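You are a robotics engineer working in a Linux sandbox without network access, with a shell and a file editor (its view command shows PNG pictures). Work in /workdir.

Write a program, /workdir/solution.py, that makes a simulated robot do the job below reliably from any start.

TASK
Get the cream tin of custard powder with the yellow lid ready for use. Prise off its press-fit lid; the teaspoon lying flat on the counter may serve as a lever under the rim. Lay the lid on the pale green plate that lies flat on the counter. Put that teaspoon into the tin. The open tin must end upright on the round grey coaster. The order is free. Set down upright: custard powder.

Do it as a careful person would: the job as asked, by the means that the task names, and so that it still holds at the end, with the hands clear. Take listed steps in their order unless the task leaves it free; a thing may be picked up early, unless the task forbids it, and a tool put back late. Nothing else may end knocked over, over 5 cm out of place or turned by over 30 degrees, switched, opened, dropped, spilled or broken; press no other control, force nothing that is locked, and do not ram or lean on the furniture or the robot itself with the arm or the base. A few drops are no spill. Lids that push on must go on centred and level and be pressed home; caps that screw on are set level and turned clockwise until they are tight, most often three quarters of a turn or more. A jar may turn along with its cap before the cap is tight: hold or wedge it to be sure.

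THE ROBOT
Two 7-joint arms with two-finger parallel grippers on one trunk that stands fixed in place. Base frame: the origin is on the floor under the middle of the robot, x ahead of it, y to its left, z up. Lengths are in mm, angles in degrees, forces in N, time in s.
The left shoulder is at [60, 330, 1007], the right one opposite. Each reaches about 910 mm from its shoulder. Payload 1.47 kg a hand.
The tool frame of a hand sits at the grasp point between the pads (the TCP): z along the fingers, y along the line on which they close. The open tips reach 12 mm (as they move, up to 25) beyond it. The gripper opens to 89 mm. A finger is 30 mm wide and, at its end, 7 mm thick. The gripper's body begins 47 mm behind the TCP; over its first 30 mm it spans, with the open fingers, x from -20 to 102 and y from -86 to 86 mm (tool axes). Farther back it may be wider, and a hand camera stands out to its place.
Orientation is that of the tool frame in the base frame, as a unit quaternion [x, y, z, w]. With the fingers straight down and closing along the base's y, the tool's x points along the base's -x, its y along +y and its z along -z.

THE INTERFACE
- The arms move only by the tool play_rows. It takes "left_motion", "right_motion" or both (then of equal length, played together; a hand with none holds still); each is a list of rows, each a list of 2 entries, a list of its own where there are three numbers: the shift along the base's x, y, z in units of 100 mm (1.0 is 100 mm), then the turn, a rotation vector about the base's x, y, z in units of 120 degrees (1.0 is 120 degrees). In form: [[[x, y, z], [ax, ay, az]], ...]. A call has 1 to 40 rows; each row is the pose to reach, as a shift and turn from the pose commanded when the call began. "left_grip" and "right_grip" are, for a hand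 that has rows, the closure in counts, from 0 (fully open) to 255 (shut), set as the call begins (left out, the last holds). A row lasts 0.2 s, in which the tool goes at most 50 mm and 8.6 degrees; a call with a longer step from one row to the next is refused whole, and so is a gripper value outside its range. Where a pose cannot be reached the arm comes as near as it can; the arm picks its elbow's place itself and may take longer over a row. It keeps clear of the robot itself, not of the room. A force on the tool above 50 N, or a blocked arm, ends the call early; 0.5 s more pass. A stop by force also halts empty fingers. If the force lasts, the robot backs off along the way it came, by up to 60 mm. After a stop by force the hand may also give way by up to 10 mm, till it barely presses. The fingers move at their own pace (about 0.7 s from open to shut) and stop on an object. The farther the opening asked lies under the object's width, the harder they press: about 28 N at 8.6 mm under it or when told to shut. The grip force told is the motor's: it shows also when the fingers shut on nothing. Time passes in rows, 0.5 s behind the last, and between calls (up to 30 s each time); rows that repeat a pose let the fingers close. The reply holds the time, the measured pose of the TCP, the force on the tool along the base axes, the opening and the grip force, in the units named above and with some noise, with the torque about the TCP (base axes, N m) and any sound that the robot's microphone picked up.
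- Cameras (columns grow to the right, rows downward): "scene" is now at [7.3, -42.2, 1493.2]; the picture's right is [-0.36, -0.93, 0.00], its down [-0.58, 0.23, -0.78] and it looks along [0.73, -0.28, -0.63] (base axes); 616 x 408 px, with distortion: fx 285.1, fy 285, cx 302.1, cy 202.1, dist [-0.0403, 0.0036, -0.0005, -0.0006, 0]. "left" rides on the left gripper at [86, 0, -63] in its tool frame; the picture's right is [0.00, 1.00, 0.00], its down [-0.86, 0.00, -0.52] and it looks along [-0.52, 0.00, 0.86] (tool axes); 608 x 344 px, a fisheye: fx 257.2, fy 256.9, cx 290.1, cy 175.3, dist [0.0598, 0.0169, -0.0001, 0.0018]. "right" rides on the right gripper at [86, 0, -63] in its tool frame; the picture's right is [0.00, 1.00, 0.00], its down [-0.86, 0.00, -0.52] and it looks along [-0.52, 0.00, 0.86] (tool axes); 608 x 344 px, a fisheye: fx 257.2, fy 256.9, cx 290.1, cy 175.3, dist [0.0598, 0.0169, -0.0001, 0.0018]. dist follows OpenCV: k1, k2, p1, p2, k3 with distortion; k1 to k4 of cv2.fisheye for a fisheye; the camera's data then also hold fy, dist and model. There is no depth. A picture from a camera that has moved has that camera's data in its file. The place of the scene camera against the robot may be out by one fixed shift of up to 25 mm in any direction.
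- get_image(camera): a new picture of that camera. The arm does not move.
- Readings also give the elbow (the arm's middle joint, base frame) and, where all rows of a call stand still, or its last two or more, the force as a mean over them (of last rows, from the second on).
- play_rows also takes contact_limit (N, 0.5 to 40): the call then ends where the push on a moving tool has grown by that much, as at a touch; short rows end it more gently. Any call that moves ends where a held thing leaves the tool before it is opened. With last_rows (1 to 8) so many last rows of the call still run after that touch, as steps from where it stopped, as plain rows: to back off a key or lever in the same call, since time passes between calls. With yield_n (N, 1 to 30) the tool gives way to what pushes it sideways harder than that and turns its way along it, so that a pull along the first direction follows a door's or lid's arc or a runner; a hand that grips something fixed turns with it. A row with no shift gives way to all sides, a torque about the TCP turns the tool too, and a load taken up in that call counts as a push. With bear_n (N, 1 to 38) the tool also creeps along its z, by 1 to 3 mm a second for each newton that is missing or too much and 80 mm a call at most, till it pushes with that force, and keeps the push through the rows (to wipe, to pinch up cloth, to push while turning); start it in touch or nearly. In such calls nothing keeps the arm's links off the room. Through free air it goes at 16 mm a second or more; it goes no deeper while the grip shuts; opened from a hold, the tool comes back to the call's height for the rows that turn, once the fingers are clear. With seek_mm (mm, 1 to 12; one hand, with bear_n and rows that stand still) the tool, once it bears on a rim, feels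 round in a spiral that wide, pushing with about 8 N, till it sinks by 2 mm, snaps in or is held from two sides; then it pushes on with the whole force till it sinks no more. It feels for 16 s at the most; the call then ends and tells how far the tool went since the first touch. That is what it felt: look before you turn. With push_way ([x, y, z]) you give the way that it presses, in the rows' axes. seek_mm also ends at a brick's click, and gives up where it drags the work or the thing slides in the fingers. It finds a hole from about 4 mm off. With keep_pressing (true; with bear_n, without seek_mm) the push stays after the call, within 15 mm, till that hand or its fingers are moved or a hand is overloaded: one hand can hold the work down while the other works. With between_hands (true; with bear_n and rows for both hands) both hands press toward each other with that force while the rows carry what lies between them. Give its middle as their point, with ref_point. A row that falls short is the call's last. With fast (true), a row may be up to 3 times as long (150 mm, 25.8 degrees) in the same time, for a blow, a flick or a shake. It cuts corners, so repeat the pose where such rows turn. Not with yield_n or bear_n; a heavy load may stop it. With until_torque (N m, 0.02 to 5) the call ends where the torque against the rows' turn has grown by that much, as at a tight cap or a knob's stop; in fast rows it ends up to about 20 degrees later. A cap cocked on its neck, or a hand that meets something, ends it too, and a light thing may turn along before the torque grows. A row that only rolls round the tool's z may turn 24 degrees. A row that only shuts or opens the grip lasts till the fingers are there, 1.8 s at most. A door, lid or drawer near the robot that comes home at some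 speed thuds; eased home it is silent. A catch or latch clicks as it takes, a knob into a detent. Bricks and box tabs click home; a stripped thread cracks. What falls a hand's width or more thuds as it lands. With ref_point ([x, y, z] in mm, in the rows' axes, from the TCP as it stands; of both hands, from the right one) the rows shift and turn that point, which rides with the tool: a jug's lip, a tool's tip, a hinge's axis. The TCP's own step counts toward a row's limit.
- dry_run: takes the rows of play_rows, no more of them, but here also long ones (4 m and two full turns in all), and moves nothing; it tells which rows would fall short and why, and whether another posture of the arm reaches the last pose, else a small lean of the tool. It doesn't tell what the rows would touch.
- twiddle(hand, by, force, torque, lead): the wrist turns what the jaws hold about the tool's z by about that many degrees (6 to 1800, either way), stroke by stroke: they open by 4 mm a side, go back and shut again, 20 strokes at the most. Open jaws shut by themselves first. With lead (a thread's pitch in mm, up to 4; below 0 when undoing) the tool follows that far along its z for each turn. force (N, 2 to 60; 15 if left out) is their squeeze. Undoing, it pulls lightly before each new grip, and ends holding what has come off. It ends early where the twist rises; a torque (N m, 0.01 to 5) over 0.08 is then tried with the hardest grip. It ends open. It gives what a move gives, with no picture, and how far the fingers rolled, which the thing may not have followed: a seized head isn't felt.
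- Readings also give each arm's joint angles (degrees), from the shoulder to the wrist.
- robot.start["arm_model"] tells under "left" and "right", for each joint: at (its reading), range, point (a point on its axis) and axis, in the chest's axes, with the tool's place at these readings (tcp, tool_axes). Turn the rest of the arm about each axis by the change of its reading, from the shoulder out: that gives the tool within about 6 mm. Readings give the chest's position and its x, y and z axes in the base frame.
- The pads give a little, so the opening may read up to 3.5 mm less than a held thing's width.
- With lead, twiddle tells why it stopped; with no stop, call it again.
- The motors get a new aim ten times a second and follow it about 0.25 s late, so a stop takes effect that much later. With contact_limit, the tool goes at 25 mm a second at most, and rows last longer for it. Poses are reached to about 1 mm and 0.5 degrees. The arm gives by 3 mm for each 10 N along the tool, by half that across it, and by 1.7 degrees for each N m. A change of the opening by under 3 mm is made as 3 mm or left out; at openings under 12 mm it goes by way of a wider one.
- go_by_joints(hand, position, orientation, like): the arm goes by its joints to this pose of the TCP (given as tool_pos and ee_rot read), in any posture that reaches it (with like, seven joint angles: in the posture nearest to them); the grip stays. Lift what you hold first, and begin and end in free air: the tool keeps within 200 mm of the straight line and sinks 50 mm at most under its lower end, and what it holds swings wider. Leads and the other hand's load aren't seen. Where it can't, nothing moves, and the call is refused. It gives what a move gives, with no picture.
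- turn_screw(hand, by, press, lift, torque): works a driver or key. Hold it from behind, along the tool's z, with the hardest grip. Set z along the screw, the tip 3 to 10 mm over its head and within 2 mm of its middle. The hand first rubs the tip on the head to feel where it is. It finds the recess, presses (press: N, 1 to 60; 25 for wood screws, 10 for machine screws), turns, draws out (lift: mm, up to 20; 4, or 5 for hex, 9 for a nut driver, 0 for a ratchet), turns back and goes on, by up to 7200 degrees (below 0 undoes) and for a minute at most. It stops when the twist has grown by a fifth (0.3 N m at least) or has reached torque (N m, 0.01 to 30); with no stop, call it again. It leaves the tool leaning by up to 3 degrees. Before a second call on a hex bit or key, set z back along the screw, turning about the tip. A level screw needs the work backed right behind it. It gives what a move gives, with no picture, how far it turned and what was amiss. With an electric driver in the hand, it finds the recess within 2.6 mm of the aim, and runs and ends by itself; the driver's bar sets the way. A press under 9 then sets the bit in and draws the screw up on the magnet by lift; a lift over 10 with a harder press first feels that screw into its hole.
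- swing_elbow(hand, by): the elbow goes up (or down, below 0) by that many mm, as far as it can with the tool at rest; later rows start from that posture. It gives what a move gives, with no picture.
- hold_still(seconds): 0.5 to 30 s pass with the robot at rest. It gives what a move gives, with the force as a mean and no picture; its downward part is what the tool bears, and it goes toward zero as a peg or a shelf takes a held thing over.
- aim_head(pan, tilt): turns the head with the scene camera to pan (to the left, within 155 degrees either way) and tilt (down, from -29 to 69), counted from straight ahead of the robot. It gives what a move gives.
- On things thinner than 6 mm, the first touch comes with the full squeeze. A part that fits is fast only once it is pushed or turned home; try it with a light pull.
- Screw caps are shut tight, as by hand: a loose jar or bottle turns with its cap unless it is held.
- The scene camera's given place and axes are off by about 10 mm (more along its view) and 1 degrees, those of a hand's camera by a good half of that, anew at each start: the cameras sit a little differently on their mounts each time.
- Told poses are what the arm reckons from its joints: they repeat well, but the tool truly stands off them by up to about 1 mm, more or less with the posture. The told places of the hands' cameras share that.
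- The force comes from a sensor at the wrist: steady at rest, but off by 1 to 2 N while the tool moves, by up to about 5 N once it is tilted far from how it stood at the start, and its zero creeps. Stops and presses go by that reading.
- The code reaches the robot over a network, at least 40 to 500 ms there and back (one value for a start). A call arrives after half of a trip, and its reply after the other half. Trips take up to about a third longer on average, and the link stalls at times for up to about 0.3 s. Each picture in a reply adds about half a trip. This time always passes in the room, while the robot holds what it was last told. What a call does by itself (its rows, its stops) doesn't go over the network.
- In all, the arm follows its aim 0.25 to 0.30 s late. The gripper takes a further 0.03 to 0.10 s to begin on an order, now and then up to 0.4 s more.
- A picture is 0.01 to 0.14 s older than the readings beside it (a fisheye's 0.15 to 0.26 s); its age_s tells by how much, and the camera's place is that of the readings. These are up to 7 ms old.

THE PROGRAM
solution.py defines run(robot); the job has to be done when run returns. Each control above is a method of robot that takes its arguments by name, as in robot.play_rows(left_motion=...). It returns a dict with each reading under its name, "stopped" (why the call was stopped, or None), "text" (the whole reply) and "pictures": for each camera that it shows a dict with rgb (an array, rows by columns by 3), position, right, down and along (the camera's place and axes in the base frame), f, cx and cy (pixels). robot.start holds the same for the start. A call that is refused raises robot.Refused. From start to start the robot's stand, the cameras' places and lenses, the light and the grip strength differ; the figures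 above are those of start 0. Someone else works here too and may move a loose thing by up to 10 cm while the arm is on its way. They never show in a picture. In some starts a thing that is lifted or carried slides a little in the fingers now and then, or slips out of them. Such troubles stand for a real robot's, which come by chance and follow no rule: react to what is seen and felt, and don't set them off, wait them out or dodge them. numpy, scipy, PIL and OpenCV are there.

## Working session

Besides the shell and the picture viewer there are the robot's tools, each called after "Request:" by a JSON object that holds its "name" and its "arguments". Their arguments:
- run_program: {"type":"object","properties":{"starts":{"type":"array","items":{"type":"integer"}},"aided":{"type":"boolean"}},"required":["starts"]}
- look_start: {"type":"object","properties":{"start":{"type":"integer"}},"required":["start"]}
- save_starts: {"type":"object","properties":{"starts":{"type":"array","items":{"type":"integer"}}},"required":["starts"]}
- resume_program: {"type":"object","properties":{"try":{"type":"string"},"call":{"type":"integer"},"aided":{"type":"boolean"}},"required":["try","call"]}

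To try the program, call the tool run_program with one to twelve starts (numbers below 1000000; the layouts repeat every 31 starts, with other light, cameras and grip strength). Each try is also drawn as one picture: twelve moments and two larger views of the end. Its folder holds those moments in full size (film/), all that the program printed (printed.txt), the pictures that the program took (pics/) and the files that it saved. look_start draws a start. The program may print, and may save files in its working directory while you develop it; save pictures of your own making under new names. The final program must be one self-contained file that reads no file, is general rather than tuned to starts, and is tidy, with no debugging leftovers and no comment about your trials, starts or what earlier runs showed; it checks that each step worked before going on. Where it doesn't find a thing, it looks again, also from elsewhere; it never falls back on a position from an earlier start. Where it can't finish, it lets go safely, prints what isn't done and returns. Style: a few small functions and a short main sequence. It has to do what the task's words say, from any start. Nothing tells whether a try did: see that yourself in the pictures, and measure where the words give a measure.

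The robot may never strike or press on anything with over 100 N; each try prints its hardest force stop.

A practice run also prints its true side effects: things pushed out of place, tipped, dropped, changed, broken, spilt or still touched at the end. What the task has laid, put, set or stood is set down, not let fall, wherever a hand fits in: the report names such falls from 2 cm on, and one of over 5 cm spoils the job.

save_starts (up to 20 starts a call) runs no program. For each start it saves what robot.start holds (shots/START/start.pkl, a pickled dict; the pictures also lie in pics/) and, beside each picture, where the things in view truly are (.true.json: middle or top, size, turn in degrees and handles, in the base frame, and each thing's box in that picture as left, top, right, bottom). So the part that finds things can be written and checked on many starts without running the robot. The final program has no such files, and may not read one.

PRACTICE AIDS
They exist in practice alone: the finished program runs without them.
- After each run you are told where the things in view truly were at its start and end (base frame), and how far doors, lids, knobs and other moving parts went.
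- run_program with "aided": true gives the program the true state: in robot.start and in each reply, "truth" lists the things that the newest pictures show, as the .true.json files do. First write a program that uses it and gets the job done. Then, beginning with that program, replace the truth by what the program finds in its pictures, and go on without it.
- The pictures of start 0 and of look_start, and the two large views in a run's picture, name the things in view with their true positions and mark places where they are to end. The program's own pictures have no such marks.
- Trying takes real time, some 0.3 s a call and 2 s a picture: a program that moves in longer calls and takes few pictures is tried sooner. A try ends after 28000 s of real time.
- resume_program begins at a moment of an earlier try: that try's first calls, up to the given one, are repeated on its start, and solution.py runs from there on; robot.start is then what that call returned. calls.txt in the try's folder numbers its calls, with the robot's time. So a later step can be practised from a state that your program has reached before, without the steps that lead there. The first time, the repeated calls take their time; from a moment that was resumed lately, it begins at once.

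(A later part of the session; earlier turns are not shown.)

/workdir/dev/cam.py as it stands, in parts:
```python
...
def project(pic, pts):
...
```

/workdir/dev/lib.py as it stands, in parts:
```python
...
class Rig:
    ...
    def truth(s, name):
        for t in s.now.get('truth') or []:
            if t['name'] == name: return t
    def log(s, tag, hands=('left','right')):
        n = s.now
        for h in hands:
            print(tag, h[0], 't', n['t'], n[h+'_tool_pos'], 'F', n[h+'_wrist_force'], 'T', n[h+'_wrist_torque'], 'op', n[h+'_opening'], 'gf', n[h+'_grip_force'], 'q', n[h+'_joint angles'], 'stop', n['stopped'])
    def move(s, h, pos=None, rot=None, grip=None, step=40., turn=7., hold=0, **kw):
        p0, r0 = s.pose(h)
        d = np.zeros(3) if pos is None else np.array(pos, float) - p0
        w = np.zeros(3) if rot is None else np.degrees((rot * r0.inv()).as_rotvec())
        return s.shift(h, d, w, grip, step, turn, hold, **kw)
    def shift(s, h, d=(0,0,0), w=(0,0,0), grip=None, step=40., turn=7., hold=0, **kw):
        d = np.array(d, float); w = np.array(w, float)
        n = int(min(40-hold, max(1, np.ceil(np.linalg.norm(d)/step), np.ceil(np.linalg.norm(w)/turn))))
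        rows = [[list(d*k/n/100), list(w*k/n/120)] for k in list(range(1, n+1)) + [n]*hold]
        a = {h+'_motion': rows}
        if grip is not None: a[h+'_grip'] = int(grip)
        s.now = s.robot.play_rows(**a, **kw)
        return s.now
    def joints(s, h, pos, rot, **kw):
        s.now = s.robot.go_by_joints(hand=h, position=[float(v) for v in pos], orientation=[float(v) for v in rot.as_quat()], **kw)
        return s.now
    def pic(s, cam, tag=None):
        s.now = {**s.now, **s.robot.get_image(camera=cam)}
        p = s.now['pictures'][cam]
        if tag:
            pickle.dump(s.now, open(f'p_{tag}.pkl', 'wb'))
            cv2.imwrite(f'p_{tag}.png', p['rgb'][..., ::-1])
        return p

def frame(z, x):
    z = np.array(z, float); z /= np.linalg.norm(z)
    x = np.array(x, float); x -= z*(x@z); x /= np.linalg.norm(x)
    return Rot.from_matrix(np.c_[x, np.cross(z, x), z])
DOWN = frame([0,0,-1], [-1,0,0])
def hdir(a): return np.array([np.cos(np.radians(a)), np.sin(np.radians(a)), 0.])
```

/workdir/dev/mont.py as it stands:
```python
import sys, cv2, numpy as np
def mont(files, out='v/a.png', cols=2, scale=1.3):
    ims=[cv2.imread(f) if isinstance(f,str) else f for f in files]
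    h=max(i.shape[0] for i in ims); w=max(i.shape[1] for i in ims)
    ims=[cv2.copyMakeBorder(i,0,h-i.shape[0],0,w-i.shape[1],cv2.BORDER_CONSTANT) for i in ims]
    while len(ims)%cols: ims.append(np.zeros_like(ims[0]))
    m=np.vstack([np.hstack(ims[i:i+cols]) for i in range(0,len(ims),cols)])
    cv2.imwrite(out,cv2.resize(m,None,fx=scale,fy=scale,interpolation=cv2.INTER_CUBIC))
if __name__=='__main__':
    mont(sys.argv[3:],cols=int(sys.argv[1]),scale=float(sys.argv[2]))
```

Request:
{"name": "run_program", "arguments": {"starts": [0], "aided": true}}

```text
start 0: the program ran to its end; ended at 38 s after 32 calls; force stops 0; side effects: cocoa tin is still touched; cocoa tin/cap is still touched; picture: runs/005_start0/film.png
truly, at the start (base frame, mm): custard powder tin middle [500.0, -100.0, 978.0], turned -90.0 degrees; lid middle [500.0, -100.0, 1035.0], turned -90.0 degrees; side plate middle [500.0, 100.0, 924.0], turned -90.0 degrees; slate coaster middle [530.0, -400.0, 918.0], turned -90.0 degrees; teaspoon middle [450.0, -240.0, 918.0], turned -90.0 degrees; dessert spoon middle [648.0, 166.0, 1008.0], turned 92.0 degrees; dessert spoon middle [663.0, 166.0, 1008.0], turned 93.0 degrees; dessert spoon middle [677.0, 166.0, 1008.0], turned 93.0 degrees; small steel bowl middle [722.0, 42.0, 1039.0], turned -67.0 degrees; dessert spoon middle [691.0, 166.0, 1008.0], turned 94.0 degrees; red beaker middle [686.0, 49.0, 968.0], turned -92.0 degrees; red box lid middle [705.0, -60.0, 991.0], turned -90.0 degrees; long red box lid middle [710.0, -84.0, 1005.0], turned -90.0 degrees
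truly, at the end (base frame, mm): custard powder tin middle [499.0, -99.0, 978.0], turned -89.0 degrees; lid middle [500.0, -100.0, 1059.0], turned -89.0 degrees; side plate middle [500.0, 100.0, 924.0], turned -90.0 degrees; slate coaster middle [530.0, -400.0, 918.0], turned -90.0 degrees; red box lid middle [705.0, -60.0, 991.0], turned -90.0 degrees; long red box lid middle [710.0, -84.0, 1005.0], turned -90.0 degrees; frosted food box middle [710.0, -128.0, 1005.0], turned -90.0 degrees; red beaker middle [686.0, 49.0, 968.0], turned -92.0 degrees; small steel bowl middle [722.0, 42.0, 1039.0], turned -67.0 degrees; white dish rack middle [750.0, 0.0, 978.0], turned -90.0 degrees; dessert spoon middle [648.0, 166.0, 1008.0], turned 92.0 degrees; dessert spoon middle [663.0, 166.0, 1008.0], turned 93.0 degrees; cream plate middle [789.0, 52.0, 1036.0], turned -90.0 degrees; dessert spoon middle [677.0, 166.0, 1008.0], turned 93.0 degrees; blender beater middle [760.0, -305.0, 951.0], turned to 0.0 degrees (shut 0.0, open 360.0); dessert spoon middle [691.0, 166.0, 1008.0], turned 94.0 degrees
truly, parts that move: blender beater turns from 0 (shut) to 360 (open) degrees: 0 at the start, 0 to 0 on the way, 0 at the end
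[78.0, 78.0, 126.0], 'yaw': -89.0, 'tilt': 0, 'foot_top_z': [915.0, 1041.0]}
pull6 l t 32.2 [500.4, -99.9, 1054.6] F [0.2, 0.1, 0.3] T [-0.03, 0.02, -0.02] op 84.8 gf 28.0 q [37.8, 31.2, 10.6, 60.3, -5.6, 88.9, -162.8] stop None
pull6 r t 32.2 [496.8, -103.7, 972.9] F [-0.4, 0.0, 1.0] T [-0.27, 0.17, -0.02] op 76.3 gf 28.0 q [95.5, -17.0, -88.5, 149.2, 117.3, 59.1, -162.3] stop None
pull7 l t 33.3 [500.3, -100.1, 1057.2] F [-0.1, 0.1, 0.1] T [-0.02, -0.01, -0.02] op 84.8 gf 28.5 q [37.9, 31.3, 10.6, 59.8, -5.6, 89.3, -162.8] stop None
pull7 r t 33.3 [496.8, -103.7, 973.0] F [-0.2, 0.2, 0.3] T [-0.2, 0.16, -0.02] op 76.3 gf 27.5 q [95.6, -17.0, -88.6, 149.2, 117.3, 59.1, -162.3] stop None
pull8 l t 34.4 [500.3, -100.0, 1058.8] F [-0.2, 0.1, 0.1] T [0.0, -0.02, -0.01] op 84.8 gf 27.6 q [37.9, 31.4, 10.7, 59.3, -5.6, 89.7, -162.8] stop None
pull8 r t 34.4 [496.8, -103.7, 972.9] F [0.1, 0.0, 0.4] T [-0.2, 0.15, 0.0] op 76.3 gf 27.7 q [95.6, -17.0, -88.6, 149.2, 117.3, 59.1, -162.3] stop None
{'name': 'lid', 'centre': [500.0, -100.0, 1053.0], 'size': [86.0, 86.0, 18.0], 'yaw': -89.0, 'tilt': 1, 'foot_top_z': [1043.0, 1062.0]} {'name': 'custard powder tin', 'centre': [499.0, -99.0, 978.0], 'size': [78.0, 78.0, 126.0], 'yaw': -89.0, 'tilt': 0, 'foot_top_z': [915.0, 1041.0]}
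pull9 l t 35.8 [500.3, -100.1, 1060.8] F [0.0, 0.1, -0.1] T [-0.01, 0.0, 0.0] op 84.8 gf 27.6 q [38.0, 31.6, 10.7, 58.7, -5.7, 90.1, -162.8] stop None
pull9 r t 35.8 [496.8, -103.7, 972.9] F [-0.1, 0.1, 0.3] T [-0.19, 0.14, -0.03] op 76.3 gf 27.7 q [95.6, -17.0, -88.6, 149.2, 117.3, 59.1, -162.3] stop None
pull10 l t 37.0 [500.3, -100.0, 1063.4] F [0.1, 0.1, -0.1] T [-0.03, 0.02, -0.01] op 84.8 gf 27.1 q [38.0, 31.7, 10.7, 58.1, -5.7, 90.6, -162.8] stop None
pull10 r t 37.0 [496.8, -103.7, 973.0] F [-0.1, -0.2, 0.9] T [-0.25, 0.17, 0.0] op 76.3 gf 27.6 q [95.6, -17.0, -88.6, 149.2, 117.3, 59.1, -162.3] stop None
pull11 l t 38.1 [500.2, -100.0, 1065.1] F [0.1, 0.1, 0.1] T [0.0, 0.0, 0.01] op 84.8 gf 27.4 q [38.1, 31.9, 10.7, 57.5, -5.7, 91.0, -162.8] stop None
pull11 r t 38.1 [496.8, -103.7, 972.9] F [0.1, 0.0, 0.3] T [-0.19, 0.14, -0.01] op 76.3 gf 27.6 q [95.6, -17.0, -88.6, 149.2, 117.3, 59.1, -162.3] stop None
{'name': 'lid', 'centre': [500.0, -100.0, 1059.0], 'size': [86.0, 86.0, 18.0], 'yaw': -89.0, 'tilt': 1, 'foot_top_z': [1049.0, 1069.0]} {'name': 'custard powder tin', 'centre': [499.0, -99.0, 978.0], 'size': [78.0, 78.0, 126.0], 'yaw': -89.0, 'tilt': 0, 'foot_top_z': [915.0, 1041.0]}
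```

```bash
cd /workdir; cut -c1-135 runs/005_start0/printed.txt | head -26; cat runs/005_start0/calls.txt | head -20 | tr '\n' ';'; cd runs/005_start0; python3 -c "
import sys; sys.path.insert(0,'/workdir/dev')
from mont import mont
mont(['p_%s.png'%n for n in 'held l2 r2 l3 r4_11 sc2'.split()],'/workdir/v/a.png',2,1.15)"
```

```text
c r t 10.7 [497.1, -104.0, 973.3] F [-0.2, 0.2, 1.0] T [-0.15, 0.07, -0.04] op 88.7 gf 0.1 q [95.2, -17.0, -88.2, 149.2, 117.2, 58.9, -
grip r t 12.6 [497.1, -104.3, 973.2] F [-0.7, -0.1, 1.0] T [-0.14, 0.02, -0.05] op 76.9 gf 28.0 q [95.1, -17.0, -88.1, 149.2, 117.2, 58
b l t 15.8 [499.7, -99.8, 1100.1] F [-0.1, 0.1, 0.3] T [-0.02, -0.01, 0.0] op 88.7 gf 0.1 q [39.7, 36.1, 9.8, 44.5, -5.8, 99.8, -163.5]
b l t 19.6 [500.2, -99.5, 1041.5] F [-0.1, -0.1, 0.3] T [0.01, -0.02, 0.01] op 88.7 gf 0.2 q [37.6, 30.4, 10.6, 63.8, -5.3, 86.3, -163.
b r t 19.6 [497.1, -104.4, 973.2] F [-0.1, -0.3, 1.2] T [-0.12, 0.13, 0.03] op 76.9 gf 27.7 q [95.1, -17.0, -88.1, 149.2, 117.2, 58.9, 
grip l t 22.5 [500.1, -99.8, 1041.8] F [-0.6, 0.3, 2.7] T [0.0, -0.02, 0.02] op 84.8 gf 27.6 q [37.5, 30.3, 10.6, 63.9, -5.2, 86.2, -16
grip r t 22.5 [497.1, -104.3, 973.2] F [0.6, 0.5, 0.8] T [0.01, 0.02, -0.02] op 76.9 gf 27.3 q [95.3, -17.0, -88.3, 149.2, 117.2, 59.0,
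pull0 l t 24.4 [500.4, -99.9, 1041.9] F [-0.7, 0.3, -1.4] T [-0.03, 0.03, 0.01] op 84.8 gf 27.6 q [37.5, 30.5, 10.6, 63.6, -5.1, 86.4, 
pull0 r t 24.4 [497.3, -104.4, 973.2] F [1.0, -0.4, 0.8] T [-0.08, 0.07, 0.02] op 76.9 gf 27.9 q [95.2, -17.0, -88.3, 149.2, 117.2, 59.
pull1 l t 25.6 [500.2, -99.8, 1042.9] F [0.0, 0.2, -5.2] T [0.0, -0.02, 0.01] op 84.8 gf 27.8 q [37.5, 30.5, 10.6, 63.4, -5.2, 86.6, -1
pull1 r t 25.6 [497.3, -104.3, 974.2] F [0.3, -0.3, 3.5] T [-0.05, 0.06, 0.03] op 76.9 gf 28.0 q [95.0, -17.0, -88.1, 149.1, 117.2, 59.
pull2 l t 26.9 [500.7, -99.5, 1044.1] F [0.3, 0.9, -8.0] T [0.07, -0.05, 0.0] op 84.8 gf 27.5 q [37.6, 30.6, 10.5, 63.0, -5.4, 86.9, -1
pull2 r t 26.9 [497.8, -103.6, 975.6] F [-0.3, -0.7, 6.7] T [-0.12, 0.11, -0.02] op 76.9 gf 27.9 q [95.2, -17.1, -88.2, 149.1, 117.3, 5
{'name': 'lid', 'centre': [500.0, -99.0, 1037.0], 'size': [86.0, 86.0, 18.0], 'yaw': -89.0, 'tilt': 0, 'foot_top_z': [1028.0, 1047.0]} 
pull3 l t 28.3 [500.8, -99.9, 1045.0] F [1.2, 2.1, -10.8] T [0.15, -0.12, 0.0] op 84.8 gf 27.5 q [37.8, 30.9, 10.5, 62.4, -5.6, 87.3, -
pull3 r t 28.3 [498.1, -103.9, 976.4] F [-1.1, -2.1, 9.5] T [-0.11, 0.09, 0.03] op 76.9 gf 27.7 q [95.1, -17.2, -88.1, 149.0, 117.2, 59
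pull4 l t 29.5 [499.9, -101.5, 1056.1] F [0.4, -0.3, 3.7] T [0.11, -0.11, -0.01] op 84.8 gf 27.2 q [37.9, 30.7, 10.6, 61.0, -5.7, 88.2,
pull4 r t 29.5 [496.7, -103.7, 972.9] F [-0.1, -0.7, 2.0] T [-0.15, 0.05, 0.0] op 76.3 gf 27.1 q [95.5, -17.0, -88.5, 149.2, 117.2, 59.
pull5 l t 30.6 [499.8, -101.4, 1056.1] F [-0.1, -0.2, 2.8] T [0.07, -0.07, 0.0] op 84.8 gf 27.3 q [38.0, 31.1, 10.6, 60.3, -5.7, 88.7, 
pull5 r t 30.6 [496.6, -103.7, 972.9] F [-1.1, -0.3, 2.4] T [-0.48, 0.18, -0.08] op 76.3 gf 28.2 q [95.5, -17.0, -88.5, 149.2, 117.3, 5
{'name': 'lid', 'centre': [500.0, -101.0, 1050.0], 'size': [86.0, 86.0, 18.0], 'yaw': -89.0, 'tilt': 1, 'foot_top_z': [1040.0, 1059.0]}
pull6 l t 32.2 [500.4, -99.9, 1054.6] F [0.2, 0.1, 0.3] T [-0.03, 0.02, -0.02] op 84.8 gf 28.0 q [37.8, 31.2, 10.6, 60.3, -5.6, 88.9, -
pull6 r t 32.2 [496.8, -103.7, 972.9] F [-0.4, 0.0, 1.0] T [-0.27, 0.17, -0.02] op 76.3 gf 28.0 q [95.5, -17.0, -88.5, 149.2, 117.3, 59
pull7 l t 33.3 [500.3, -100.1, 1057.2] F [-0.1, 0.1, 0.1] T [-0.02, -0.01, -0.02] op 84.8 gf 28.5 q [37.9, 31.3, 10.6, 59.8, -5.6, 89.3
pull7 r t 33.3 [496.8, -103.7, 973.0] F [-0.2, 0.2, 0.3] T [-0.2, 0.16, -0.02] op 76.3 gf 27.5 q [95.6, -17.0, -88.6, 149.2, 117.3, 59.
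pull8 l t 34.4 [500.3, -100.0, 1058.8] F [-0.2, 0.1, 0.1] T [0.0, -0.02, -0.01] op 84.8 gf 27.6 q [37.9, 31.4, 10.7, 59.3, -5.6, 89.7, 
1 1.6 s play_rows;2 3.8 s play_rows;3 6.5 s go_by_joints;4 8.5 s play_rows;5 10.7 s play_rows;6 12.6 s play_rows;7 12.8 s get_image;8 15.8 s play_rows;9 16.0 s get_image;10 19.6 s play_rows;11 19.8 s get_image;12 20.2 s get_image;13 20.5 s get_image;14 22.5 s play_rows;15 22.7 s get_image;16 23.1 s get_image;17 24.4 s play_rows;18 25.6 s play_rows;19 26.9 s play_rows;20 27.1 s get_image;
```

View /workdir/v/a.png

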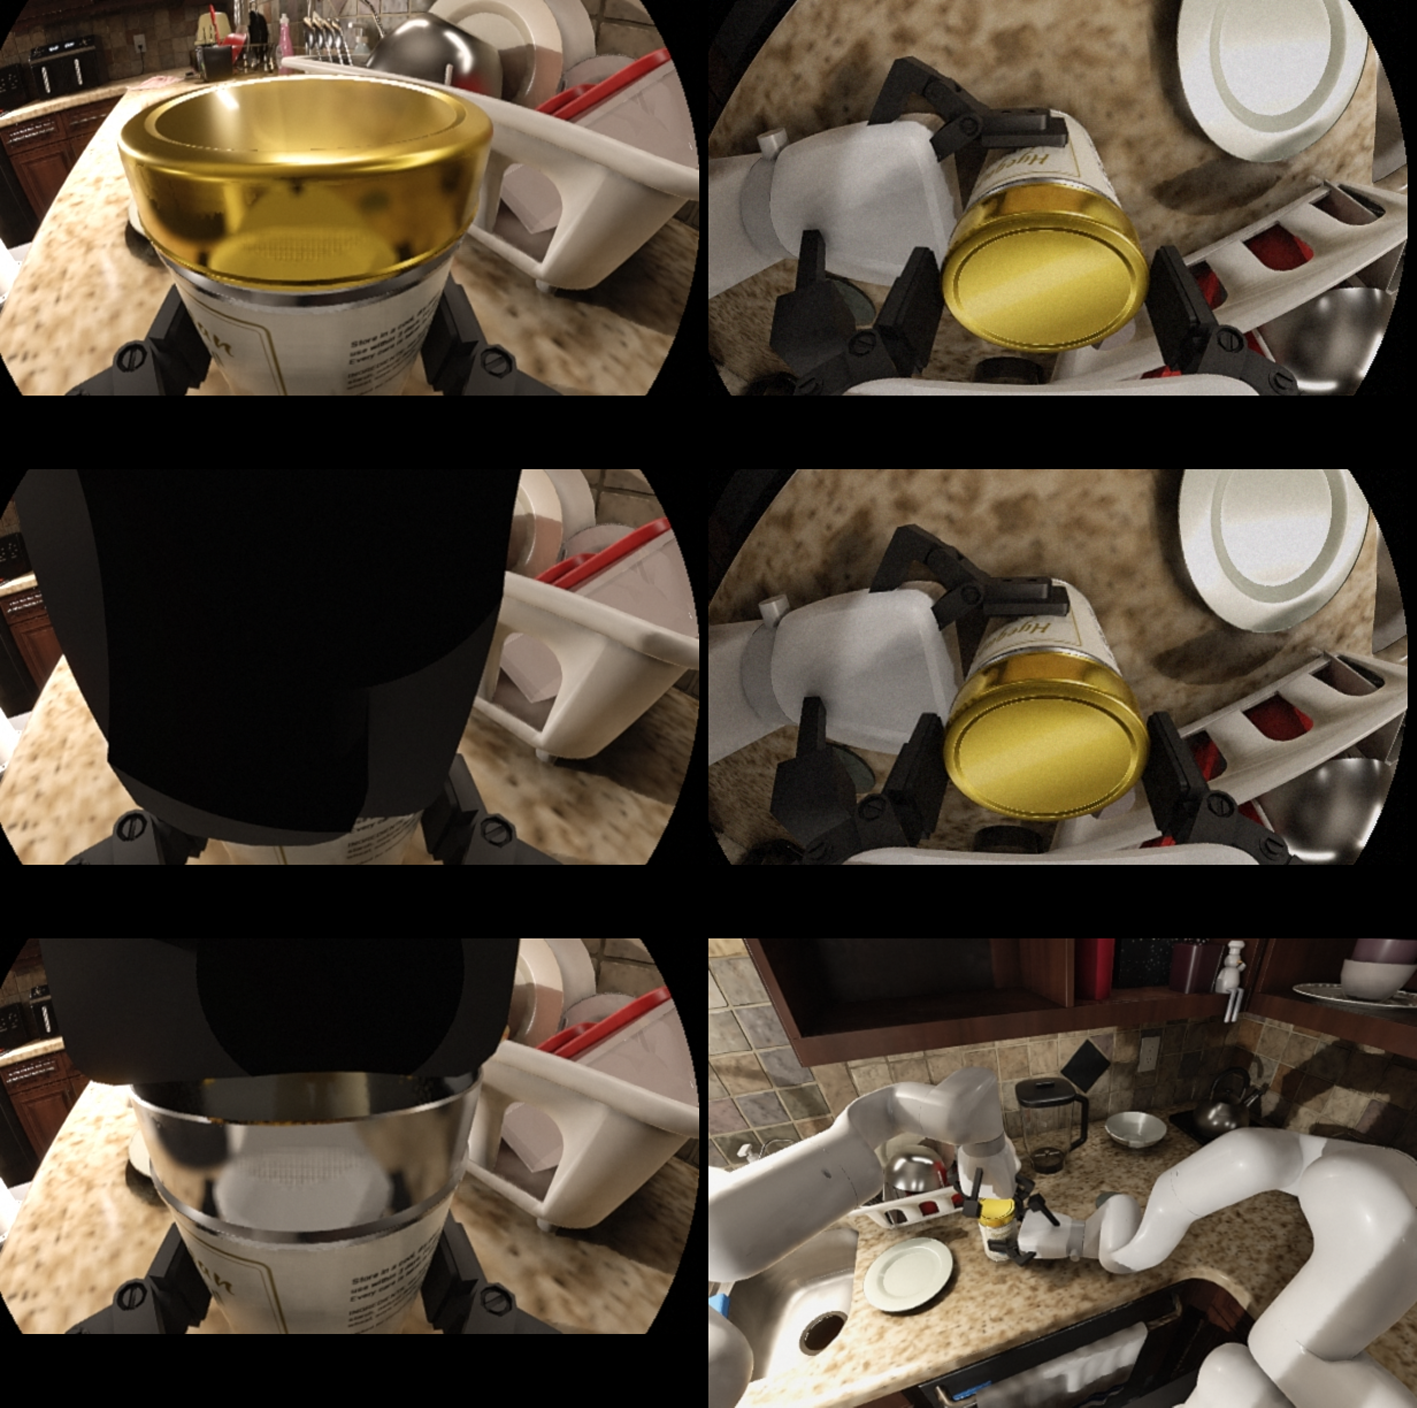

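```bash
cd /workdir; cat > dev/kin.py <<'EOF'
import pickle, numpy as np
from scipy.spatial.transform import Rotation as Rot
M = pickle.load(open('/workdir/shots/0/start.pkl','rb'))['arm_model']
def fk(h, q):
    m = M[h]; R = np.eye(3); t = np.zeros(3); pts = []
    for p, a, d in zip(m['point'], m['axis'], np.array(q) - m['at']):
        p = np.array(p); pts.append(R@p + t)
        Q = Rot.from_rotvec(np.radians(d)*np.array(a)).as_matrix()
        t = t + R@(p - Q@p); R = R@Q
    pts.append(R@np.array(m['tcp']) + t)
    return np.array(pts) + [0,0,1007], R@np.array(m['tool_axes']).T
EOF
python3 -c "
import sys,pickle; sys.path.insert(0,'dev')
from kin import *; from cam import *
np.set_printoptions(precision=0,suppress=True)
for q in ([95.2,-17,-88.2,149.2,117.2,58.9,-162],[55.4, -36.1, -69.2, 160.2, 90.0, 51.4, -152.0]):
    print(fk('right',q)[0][[3,5,6,7]])
# top-down map of the counter from the scene camera
out=[]
for s in (0,16):
  p=pickle.load(open(f'shots/{s}/start.pkl','rb'))['pictures']['scene']
  X,Y=np.meshgrid(np.arange(1000,0,-2.),np.arange(500,-1100,-2.),indexing='ij')
  uv=project(p,np.dstack([X,Y,np.full_like(X,915)])).astype(np.float32)
  im=cv2.remap(p['rgb'][...,::-1].copy(),uv[...,0],uv[...,1],cv2.INTER_LINEAR)
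  for x in range(0,1000,100): cv2.line(im,(0,(1000-x)//2),(800,(1000-x)//2),(0,255,0),1); cv2.putText(im,str(x),(0,(1000-x)//2),0,.4,(0,255,255))
  for y in range(-1100,500,100): cv2.line(im,((500-y)//2,0),((500-y)//2,500),(0,255,0),1); cv2.putText(im,str(y),((500-y)//2,490),0,.4,(0,255,255))
  out.append(im)
cv2.imwrite('v/a.png',np.vstack(out))
"
```

```text
[[ 120. -409. 1288.]
 [ 353. -306. 1047.]
 [ 422. -234.  974.]
 [ 497. -104.  973.]]
[[  11. -488. 1255.]
 [ 286. -400. 1055.]
 [ 366. -333.  988.]
 [ 441. -204.  988.]]
```

View /workdir/v/a.png

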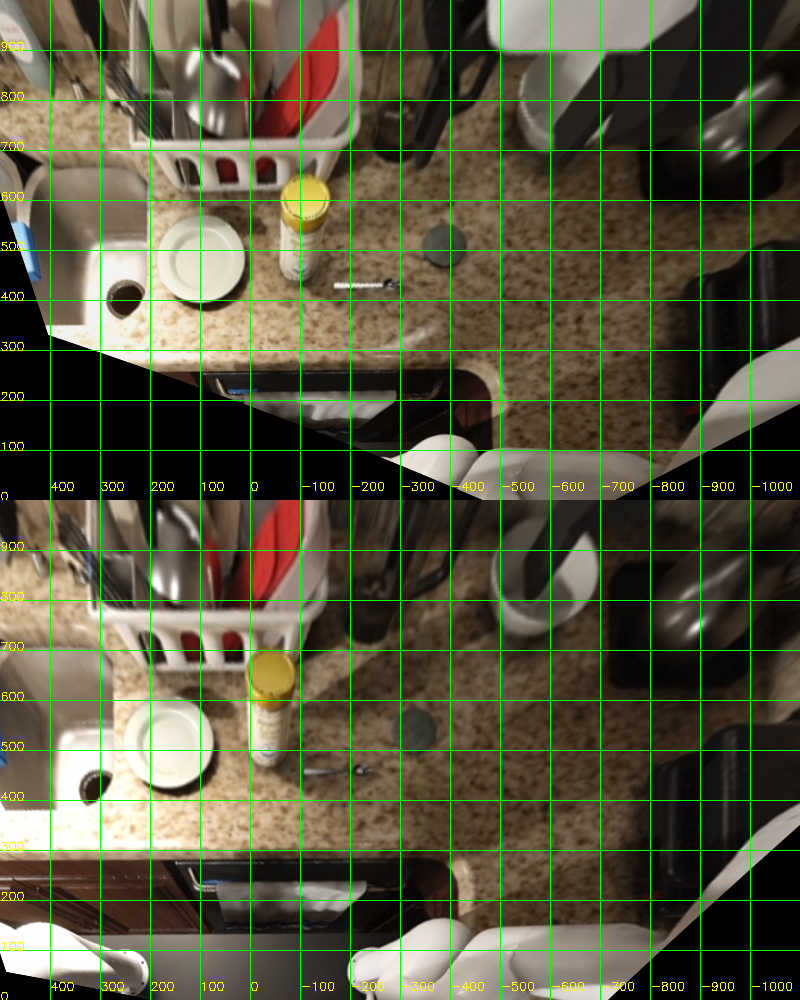

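```bash
cd /workdir; cat >> dev/lib.py <<'EOF'
Z = np.array([0,0,1.])
def lean(yaw, tilt):
    """tool x toward yaw; fingers lean toward yaw by tilt (camera high)"""
    u = hdir(yaw); t = np.radians(tilt)
    return frame(np.sin(t)*u - np.cos(t)*Z, np.cos(t)*u + np.sin(t)*Z)
def tr(g, *names):
    for n in names:
        t = g.truth(n)
        print('   truth', n, t and (t['centre'], t['yaw'], t['tilt'], t['foot_top_z']))
EOF
cat > dev/e3.py <<'EOF'
def run(robot):
    g = Rig(robot)
    T = lambda n: np.array(g.truth(n)['centre'])
    tin, sp, plate, co = T('custard powder tin'), T('teaspoon'), T('side plate'), T('slate coaster')
    g.move('left', [400, 200, 1180], DOWN)
    g.move('right', [sp[0]-50, sp[1]-80, 1150], DOWN)
    A = 85
    R = lean(A, 90)
    g.joints('right', tin - 150*hdir(A) + [0,0,130], R); g.log('pre', ['right'])
    g.move('right', tin - 100*hdir(A) + [0,0,7], R, hold=2)
    g.move('right', tin - 5*hdir(A) + [0,0,7], R, hold=2, step=20); g.log('c', ['right'])
    g.shift('right', grip=255, hold=4); g.log('grip', ['right'])
    RL = lean(A+180, 30)
    at = np.array([tin[0], tin[1], 1046])
    g.move('left', at + [0,0,60] + 30*hdir(A), RL, hold=2); g.log('b', ['left']); g.pic('left', 'l0')
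    g.move('left', at + [0,0,35], RL, hold=2); g.log('b', ['left']); g.pic('scene', 'sc1'); g.pic('left', 'l1')
    g.move('left', at, RL, hold=2, step=10, contact_limit=5); g.log('b'); g.pic('left', 'l2'); g.pic('right', 'r2')
    g.shift('left', grip=255, hold=4); g.log('grip'); g.pic('left', 'l3')
    y = RL.as_matrix()[:, 1]
    for i in range(8):
        g.shift('left', [0,0,0], np.cross(y, Z)*1.5, ref_point=list(-43*y - 10*Z), hold=1); g.log('prise%d' % i)
        print(g.now['text'].split('head pan')[1])
        g.pic('right', 'r4_%d' % i); tr(g, 'lid', 'custard powder tin')
    for i in range(5):
        g.shift('left', [0,0,5], hold=1); g.log('pull%d' % i)
        g.pic('right', 'r5_%d' % i); tr(g, 'lid', 'custard powder tin')
    g.move('left', at + [0,0,50], RL, hold=2); g.pic('left', 'l4')
    g.move('left', [plate[0], plate[1], 1060], RL, hold=2); g.log('pl', ['left']); g.pic('left', 'l5'); g.pic('right', 'r6')
    g.move('left', [plate[0], plate[1], 960], RL, hold=2); g.log('pl', ['left']); g.pic('left', 'l6')
    g.shift('left', [0,0,-30], step=3, contact_limit=3); g.log('down', ['left']); print(g.now['text']); g.pic('left', 'l7'); tr(g, 'lid', 'side plate')
    g.shift('left', grip=0, hold=3); g.pic('left', 'l8'); tr(g, 'lid', 'side plate')
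    g.shift('left', [0,0,150]); g.pic('left', 'l9'); tr(g, 'lid', 'side plate')
    g.move('left', [tin[0], tin[1]+43, 1110], RL, hold=2); g.pic('left', 'l10')
    g.move('left', [400, 200, 1150], RL)
    g.shift('right', [0,0,15], hold=3); g.log('lift', ['right'])
    B = 35
    g.move('right', np.array([co[0], co[1], 1000]) - 5*hdir(B), lean(B, 90), step=20, hold=2); g.log('co', ['right']); g.pic('scene', 'sc2'); g.pic('right', 'r7')
    g.shift('right', [0,0,-20], step=3, contact_limit=4); g.log('down', ['right'])
    g.shift('right', grip=0, hold=3)
    g.shift('right', -90*hdir(B)); g.pic('right', 'r8'); tr(g, 'custard powder tin', 'slate coaster')
    g.shift('right', [0,0,120]); g.log('up', ['right']);  g.pic('right', 'r9'); g.pic('scene', 'sc3')
    RS = lean(270, 35)
    gp = np.array([sp[0], sp[1]+52, 915])
    g.joints('right', gp + [0,0,170], RS); g.log('sp', ['right']); g.pic('right', 's0')
    g.move('right', gp + [0,0,60], RS, grip=160, hold=2); g.log('sp', ['right']); g.pic('right', 's1')
    g.shift('right', [0,0,-50], step=3, contact_limit=3); g.log('touch', ['right']); g.pic('right', 's2'); g.pic('scene', 'sc4')
    g.shift('right', grip=255, hold=4); g.log('grip', ['right']); g.pic('right', 's3'); tr(g, 'teaspoon')
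    g.shift('right', [0,0,50], step=15, hold=2); g.log('lift', ['right']); g.pic('right', 's4'); tr(g, 'teaspoon')
EOF
cat dev/lib.py dev/e3.py > solution.py
```

```text
(no output)
```

Request:
{"name": "run_program", "arguments": {"starts": [0], "aided": true}}

```text
start 0: the program ran to its end; ended at 91 s after 80 calls; force stops 0; side effects: coaster was pushed out of place; picture: runs/006_start0/film.png
truly, at the start (base frame, mm): custard powder tin middle [500.0, -100.0, 978.0], turned -90.0 degrees; lid middle [500.0, -100.0, 1035.0], turned -90.0 degrees; side plate middle [500.0, 100.0, 924.0], turned -90.0 degrees; slate coaster middle [530.0, -400.0, 918.0], turned -90.0 degrees; teaspoon middle [450.0, -240.0, 918.0], turned -90.0 degrees; dessert spoon middle [648.0, 166.0, 1008.0], turned 92.0 degrees; dessert spoon middle [663.0, 166.0, 1008.0], turned 93.0 degrees; dessert spoon middle [677.0, 166.0, 1008.0], turned 93.0 degrees; small steel bowl middle [722.0, 42.0, 1039.0], turned -67.0 degrees; dessert spoon middle [691.0, 166.0, 1008.0], turned 94.0 degrees; red beaker middle [686.0, 49.0, 968.0], turned -92.0 degrees; red box lid middle [705.0, -60.0, 991.0], turned -90.0 degrees; long red box lid middle [710.0, -84.0, 1005.0], turned -90.0 degrees
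truly, at the end (base frame, mm): custard powder tin middle [531.0, -399.0, 978.0], turned -141.0 degrees; lid middle [499.0, 96.0, 929.0], turned -92.0 degrees; side plate middle [500.0, 100.0, 924.0], turned -90.0 degrees; slate coaster middle [534.0, -483.0, 918.0], turned -88.0 degrees; teaspoon middle [451.0, -228.0, 918.0], turned -89.0 degrees; frosted food box middle [710.0, -128.0, 1005.0], turned -90.0 degrees; dessert spoon middle [648.0, 166.0, 1008.0], turned 92.0 degrees; long red box lid middle [710.0, -84.0, 1005.0], turned -90.0 degrees; red box lid middle [705.0, -60.0, 991.0], turned -90.0 degrees; dessert spoon middle [663.0, 166.0, 1008.0], turned 93.0 degrees; dessert spoon middle [677.0, 166.0, 1008.0], turned 93.0 degrees; dessert spoon middle [691.0, 166.0, 1008.0], turned 94.0 degrees; blender beater middle [760.0, -305.0, 951.0], turned to 0.0 degrees (shut 0.0, open 360.0); red beaker middle [686.0, 49.0, 968.0], turned -92.0 degrees; blender jug middle [756.0, -332.0, 1030.0], turned -98.0 degrees; white dish rack middle [750.0, 0.0, 978.0], turned -90.0 degrees
truly, parts that move: blender beater turns from 0 (shut) to 360 (open) degrees: 0 at the start, 0 to 0 on the way, 0 at the end
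ong as the tool got
   truth lid ([499.0, 96.0, 935.0], -92.0, 8, [919.0, 951.0])
   truth side plate ([500.0, 100.0, 924.0], -90.0, 0, [915.0, 933.0])
   truth lid ([499.0, 96.0, 929.0], -92.0, 0, [920.0, 938.0])
   truth side plate ([500.0, 100.0, 924.0], -90.0, 0, [915.0, 933.0])
   truth lid ([499.0, 96.0, 929.0], -92.0, 0, [920.0, 938.0])
   truth side plate ([500.0, 100.0, 924.0], -90.0, 0, [915.0, 933.0])
lift r t 63.8 [499.4, -106.0, 999.7] F [-0.1, -0.4, 1.8] T [-0.18, 0.09, -0.02] op 77.2 gf 27.8 q [-8.5, 10.3, 6.0, 132.6, 91.5, 87.8, -143.1] stop None
co r t 68.0 [525.5, -402.7, 999.7] F [-0.3, 0.9, 0.4] T [-0.09, 0.05, -0.07] op 77.2 gf 28.0 q [-25.4, -1.8, -11.6, 147.4, 104.7, 80.0, -147.1] stop None
down r t 69.8 [525.8, -403.0, 999.7] F [0.4, -0.2, 1.1] T [-0.07, -0.03, 0.0] op 77.2 gf 27.8 q [-25.4, -1.7, -11.7, 147.3, 104.7, 80.1, -147.2] stop stopped in row 2 (right hand): the force on the tool changed by as much as was asked; the commanded pose now lies on the row's line, as far along as the tool got
   truth custard powder tin ([531.0, -399.0, 978.0], -141.0, 0, [915.0, 1041.0])
   truth slate coaster ([534.0, -483.0, 918.0], -88.0, 0, [915.0, 921.0])
up r t 74.6 [452.1, -454.5, 1119.2] F [-0.2, 0.4, 0.4] T [-0.06, 0.03, -0.05] op 88.7 gf 0.1 q [-33.5, -22.6, -18.2, 146.9, 87.0, 82.5, -125.4] stop None
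sp r t 80.1 [450.3, -188.2, 1085.0] F [-0.1, -0.6, -0.5] T [0.04, -0.01, -0.01] op 88.7 gf 0.1 q [-79.9, -69.6, 65.6, 98.4, 29.2, 102.0, 73.0] stop None
sp r t 82.1 [449.6, -187.9, 974.7] F [0.3, -0.6, -0.3] T [0.05, 0.04, -0.04] op 32.8 gf 0.1 q [-74.6, -76.9, 74.1, 112.3, 37.2, 91.7, 76.6] stop None
touch r t 85.7 [449.7, -187.2, 943.9] F [0.1, -0.5, -0.1] T [0.01, 0.06, -0.04] op 32.8 gf 0.1 q [-73.7, -79.2, 76.9, 115.0, 40.3, 89.2, 76.8] stop stopped in row 13 (right hand): the force on the tool changed by as much as was asked; the commanded pose now lies on the row's line, as far along as the tool got
grip r t 88.4 [449.7, -187.3, 944.2] F [0.0, -0.5, 0.4] T [-0.01, 0.04, -0.04] op 10.4 gf 27.9 q [-73.7, -79.2, 76.9, 115.0, 40.3, 89.2, 76.8] stop None
   truth teaspoon ([450.0, -240.0, 918.0], -90.0, 0, [915.0, 921.0])
lift r t 90.4 [449.3, -188.0, 993.9] F [0.2, -0.4, -0.5] T [0.01, 0.02, -0.04] op 0.0 gf 22.0 q [-74.8, -75.6, 72.3, 110.9, 35.6, 92.9, 75.6] stop stopped in row 6 (right hand): the held thing left the tool; the commanded pose is now the measured one
   truth teaspoon ([451.0, -228.0, 918.0], -89.0, 0, [915.0, 921.0])
```

```bash
cd /workdir; sed -e 's/ q \[[^]]*\]//' runs/006_start0/printed.txt | grep -v '^$' | cut -c1-150 | grep -v "^pull. r\|custard" | head -60; cd runs/006_start0; python3 -c "
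import sys; sys.path.insert(0,'/workdir/dev')
from mont import mont
mont(['p_%s.png'%n for n in 'l1 l2 r2 l5 l7 l10 r7 r8 s0 s1 s2 s3'.split()],'/workdir/v/a.png',3,1)"
```

```text
pre r t 7.5 [487.1, -250.0, 1107.6] F [-0.4, -0.2, 1.4] T [-0.24, 0.03, -0.05] op 88.7 gf 0.1 stop None
c r t 11.6 [499.7, -105.8, 984.4] F [-0.4, -0.3, 1.4] T [-0.21, 0.03, -0.05] op 88.7 gf 0.1 stop None
grip r t 13.5 [499.7, -106.0, 984.4] F [-0.2, -0.4, 1.4] T [-0.2, 0.06, -0.05] op 77.2 gf 27.7 stop None
b l t 18.0 [502.6, -69.7, 1106.2] F [0.3, -0.1, 0.3] T [0.07, 0.03, 0.0] op 88.7 gf 0.1 stop None
b l t 19.7 [499.9, -99.9, 1080.4] F [0.2, 0.0, 0.6] T [0.05, 0.02, -0.02] op 88.7 gf 0.1 stop None
b l t 23.0 [499.8, -99.5, 1045.8] F [0.3, -0.2, 0.3] T [0.05, 0.01, 0.0] op 88.7 gf 0.1 stop None
b r t 23.0 [499.5, -106.0, 984.4] F [-1.3, -0.4, 1.5] T [-0.14, 0.02, -0.01] op 77.2 gf 27.4 stop None
grip l t 25.5 [499.9, -99.3, 1046.2] F [0.1, 0.0, 0.4] T [0.05, 0.01, 0.0] op 85.1 gf 27.7 stop None
grip r t 25.5 [499.5, -105.9, 984.4] F [-0.1, -0.8, 1.2] T [-0.2, 0.05, 0.0] op 77.2 gf 28.3 stop None
prise0 l t 26.9 [500.7, -99.4, 1046.8] F [0.8, 0.3, -0.5] T [0.02, -0.49, -0.01] op 85.1 gf 26.8 stop None
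prise0 r t 26.9 [499.7, -105.9, 984.8] F [0.1, -0.4, 3.2] T [-0.17, 0.35, 0.0] op 77.2 gf 27.9 stop None
, tilt: [-21.1, 38.7]
   truth lid ([501.0, -100.0, 1036.0], -90.0, 1, [1026.0, 1045.0])
prise1 l t 28.4 [500.8, -99.3, 1047.3] F [2.1, 0.6, -2.8] T [0.09, -0.86, 0.0] op 85.1 gf 28.0 stop None
prise1 r t 28.4 [499.1, -105.5, 985.2] F [-1.1, -0.6, 5.0] T [-0.17, 0.63, 0.02] op 77.2 gf 27.9 stop None
, tilt: [-21.1, 38.7]
   truth lid ([501.0, -100.0, 1036.0], -90.0, 1, [1026.0, 1046.0])
prise2 l t 29.9 [501.0, -99.4, 1047.7] F [2.1, 1.9, -3.1] T [0.04, -1.02, -0.01] op 85.1 gf 28.2 stop None
prise2 r t 29.9 [498.7, -105.6, 985.4] F [-2.2, -1.1, 6.2] T [-0.06, 0.84, 0.01] op 77.2 gf 27.7 stop None
, tilt: [-21.1, 38.7]
   truth lid ([501.0, -100.0, 1036.0], -90.0, 2, [1026.0, 1047.0])
prise3 l t 31.3 [501.3, -99.4, 1049.1] F [1.6, 1.2, -4.1] T [0.03, -0.87, -0.05] op 85.7 gf 28.1 stop None
prise3 r t 31.3 [498.6, -105.5, 985.3] F [-2.4, -1.1, 5.6] T [-0.13, 0.76, 0.04] op 77.2 gf 27.7 stop None
, tilt: [-21.1, 38.7]
   truth lid ([500.0, -100.0, 1036.0], -90.0, 1, [1026.0, 1046.0])
prise4 l t 32.8 [502.0, -99.4, 1051.3] F [1.8, 1.7, -2.5] T [0.05, -0.35, -0.16] op 85.1 gf 27.1 stop None
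prise4 r t 32.8 [498.8, -106.3, 984.5] F [-2.4, -2.0, 3.7] T [-0.13, 0.26, 0.12] op 77.2 gf 27.7 stop None
, tilt: [-21.1, 38.7]
   truth lid ([500.0, -101.0, 1036.0], -89.0, 1, [1026.0, 1045.0])
prise5 l t 34.2 [502.0, -98.6, 1052.3] F [2.9, 1.0, -2.4] T [0.01, -0.31, -0.1] op 84.8 gf 25.8 stop None
prise5 r t 34.2 [498.6, -105.8, 984.3] F [-2.8, -0.8, 3.5] T [-0.2, 0.11, 0.08] op 77.2 gf 27.9 stop None
, tilt: [-21.1, 38.7]
   truth lid ([499.0, -100.0, 1035.0], -89.0, 0, [1026.0, 1045.0])
prise6 l t 35.7 [503.0, -98.7, 1053.9] F [3.6, 1.4, -2.2] T [0.06, -0.24, -0.04] op 83.5 gf 22.7 stop None
prise6 r t 35.7 [498.0, -105.8, 984.4] F [-4.0, -1.2, 3.3] T [-0.19, 0.03, 0.01] op 77.2 gf 28.3 stop None
, tilt: [-21.1, 38.7]
   truth lid ([499.0, -100.0, 1035.0], -90.0, 0, [1026.0, 1044.0])
prise7 l t 37.6 [503.0, -99.0, 1054.8] F [4.3, 1.4, -1.5] T [0.12, -0.09, -0.02] op 83.2 gf 28.1 stop None
prise7 r t 37.6 [498.0, -105.7, 984.5] F [-4.7, -1.8, 2.0] T [-0.24, -0.25, 0.07] op 77.2 gf 27.6 stop None
, tilt: [-21.1, 38.7]
heard: pop
   truth lid ([498.0, -100.0, 1038.0], -90.0, 1, [1027.0, 1048.0])
pull0 l t 39.0 [502.8, -98.8, 1059.9] F [3.4, 0.8, -0.9] T [0.06, -0.03, -0.03] op 83.2 gf 27.7 stop None
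   truth lid ([498.0, -100.0, 1041.0], -90.0, 1, [1030.0, 1051.0])
pull1 l t 40.5 [502.9, -98.8, 1064.4] F [3.8, 0.9, -1.4] T [0.04, -0.04, -0.02] op 83.2 gf 27.7 stop None
   truth lid ([498.0, -100.0, 1046.0], -90.0, 1, [1035.0, 1056.0])
pull2 l t 42.0 [502.0, -100.2, 1070.2] F [0.1, 0.0, 0.1] T [0.03, 0.0, -0.01] op 83.2 gf 27.6 stop None
   truth lid ([497.0, -101.0, 1051.0], -90.0, 2, [1041.0, 1062.0])
pull3 l t 43.4 [502.2, -99.7, 1074.4] F [0.2, -0.1, 0.2] T [0.05, 0.0, -0.01] op 83.2 gf 27.6 stop None
   truth lid ([497.0, -101.0, 1056.0], -90.0, 2, [1045.0, 1066.0])
pull4 l t 44.9 [502.1, -99.8, 1079.8] F [0.2, -0.2, 0.1] T [0.05, 0.02, -0.01] op 83.2 gf 27.2 stop None
   truth lid ([497.0, -101.0, 1061.0], -90.0, 2, [1050.0, 1071.0])
pl l t 49.4 [500.7, 99.5, 1059.7] F [0.2, 0.1, 0.1] T [0.04, 0.02, 0.0] op 82.1 gf 23.7 stop None
pl l t 51.7 [500.1, 99.7, 959.9] F [0.2, 0.2, 0.3] T [0.02, 0.01, 0.0] op 82.1 gf 23.7 stop None
down l t 53.5 [500.0, 100.1, 956.7] F [0.4, 0.0, 0.6] T [0.05, 0.04, -0.02] op 82.1 gf 24.7 stop stopped in row 3 (left hand): the force on the tool c
t: 53.5
left_tool_pos: [500.0, 100.1, 956.7]
left_ee_rot: [-0.653, 0.712, -0.174, -0.191]
left_wrist_force: [0.4, 0.0, 0.6]
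left_wrist_torque: [0.05, 0.04, -0.02]
```

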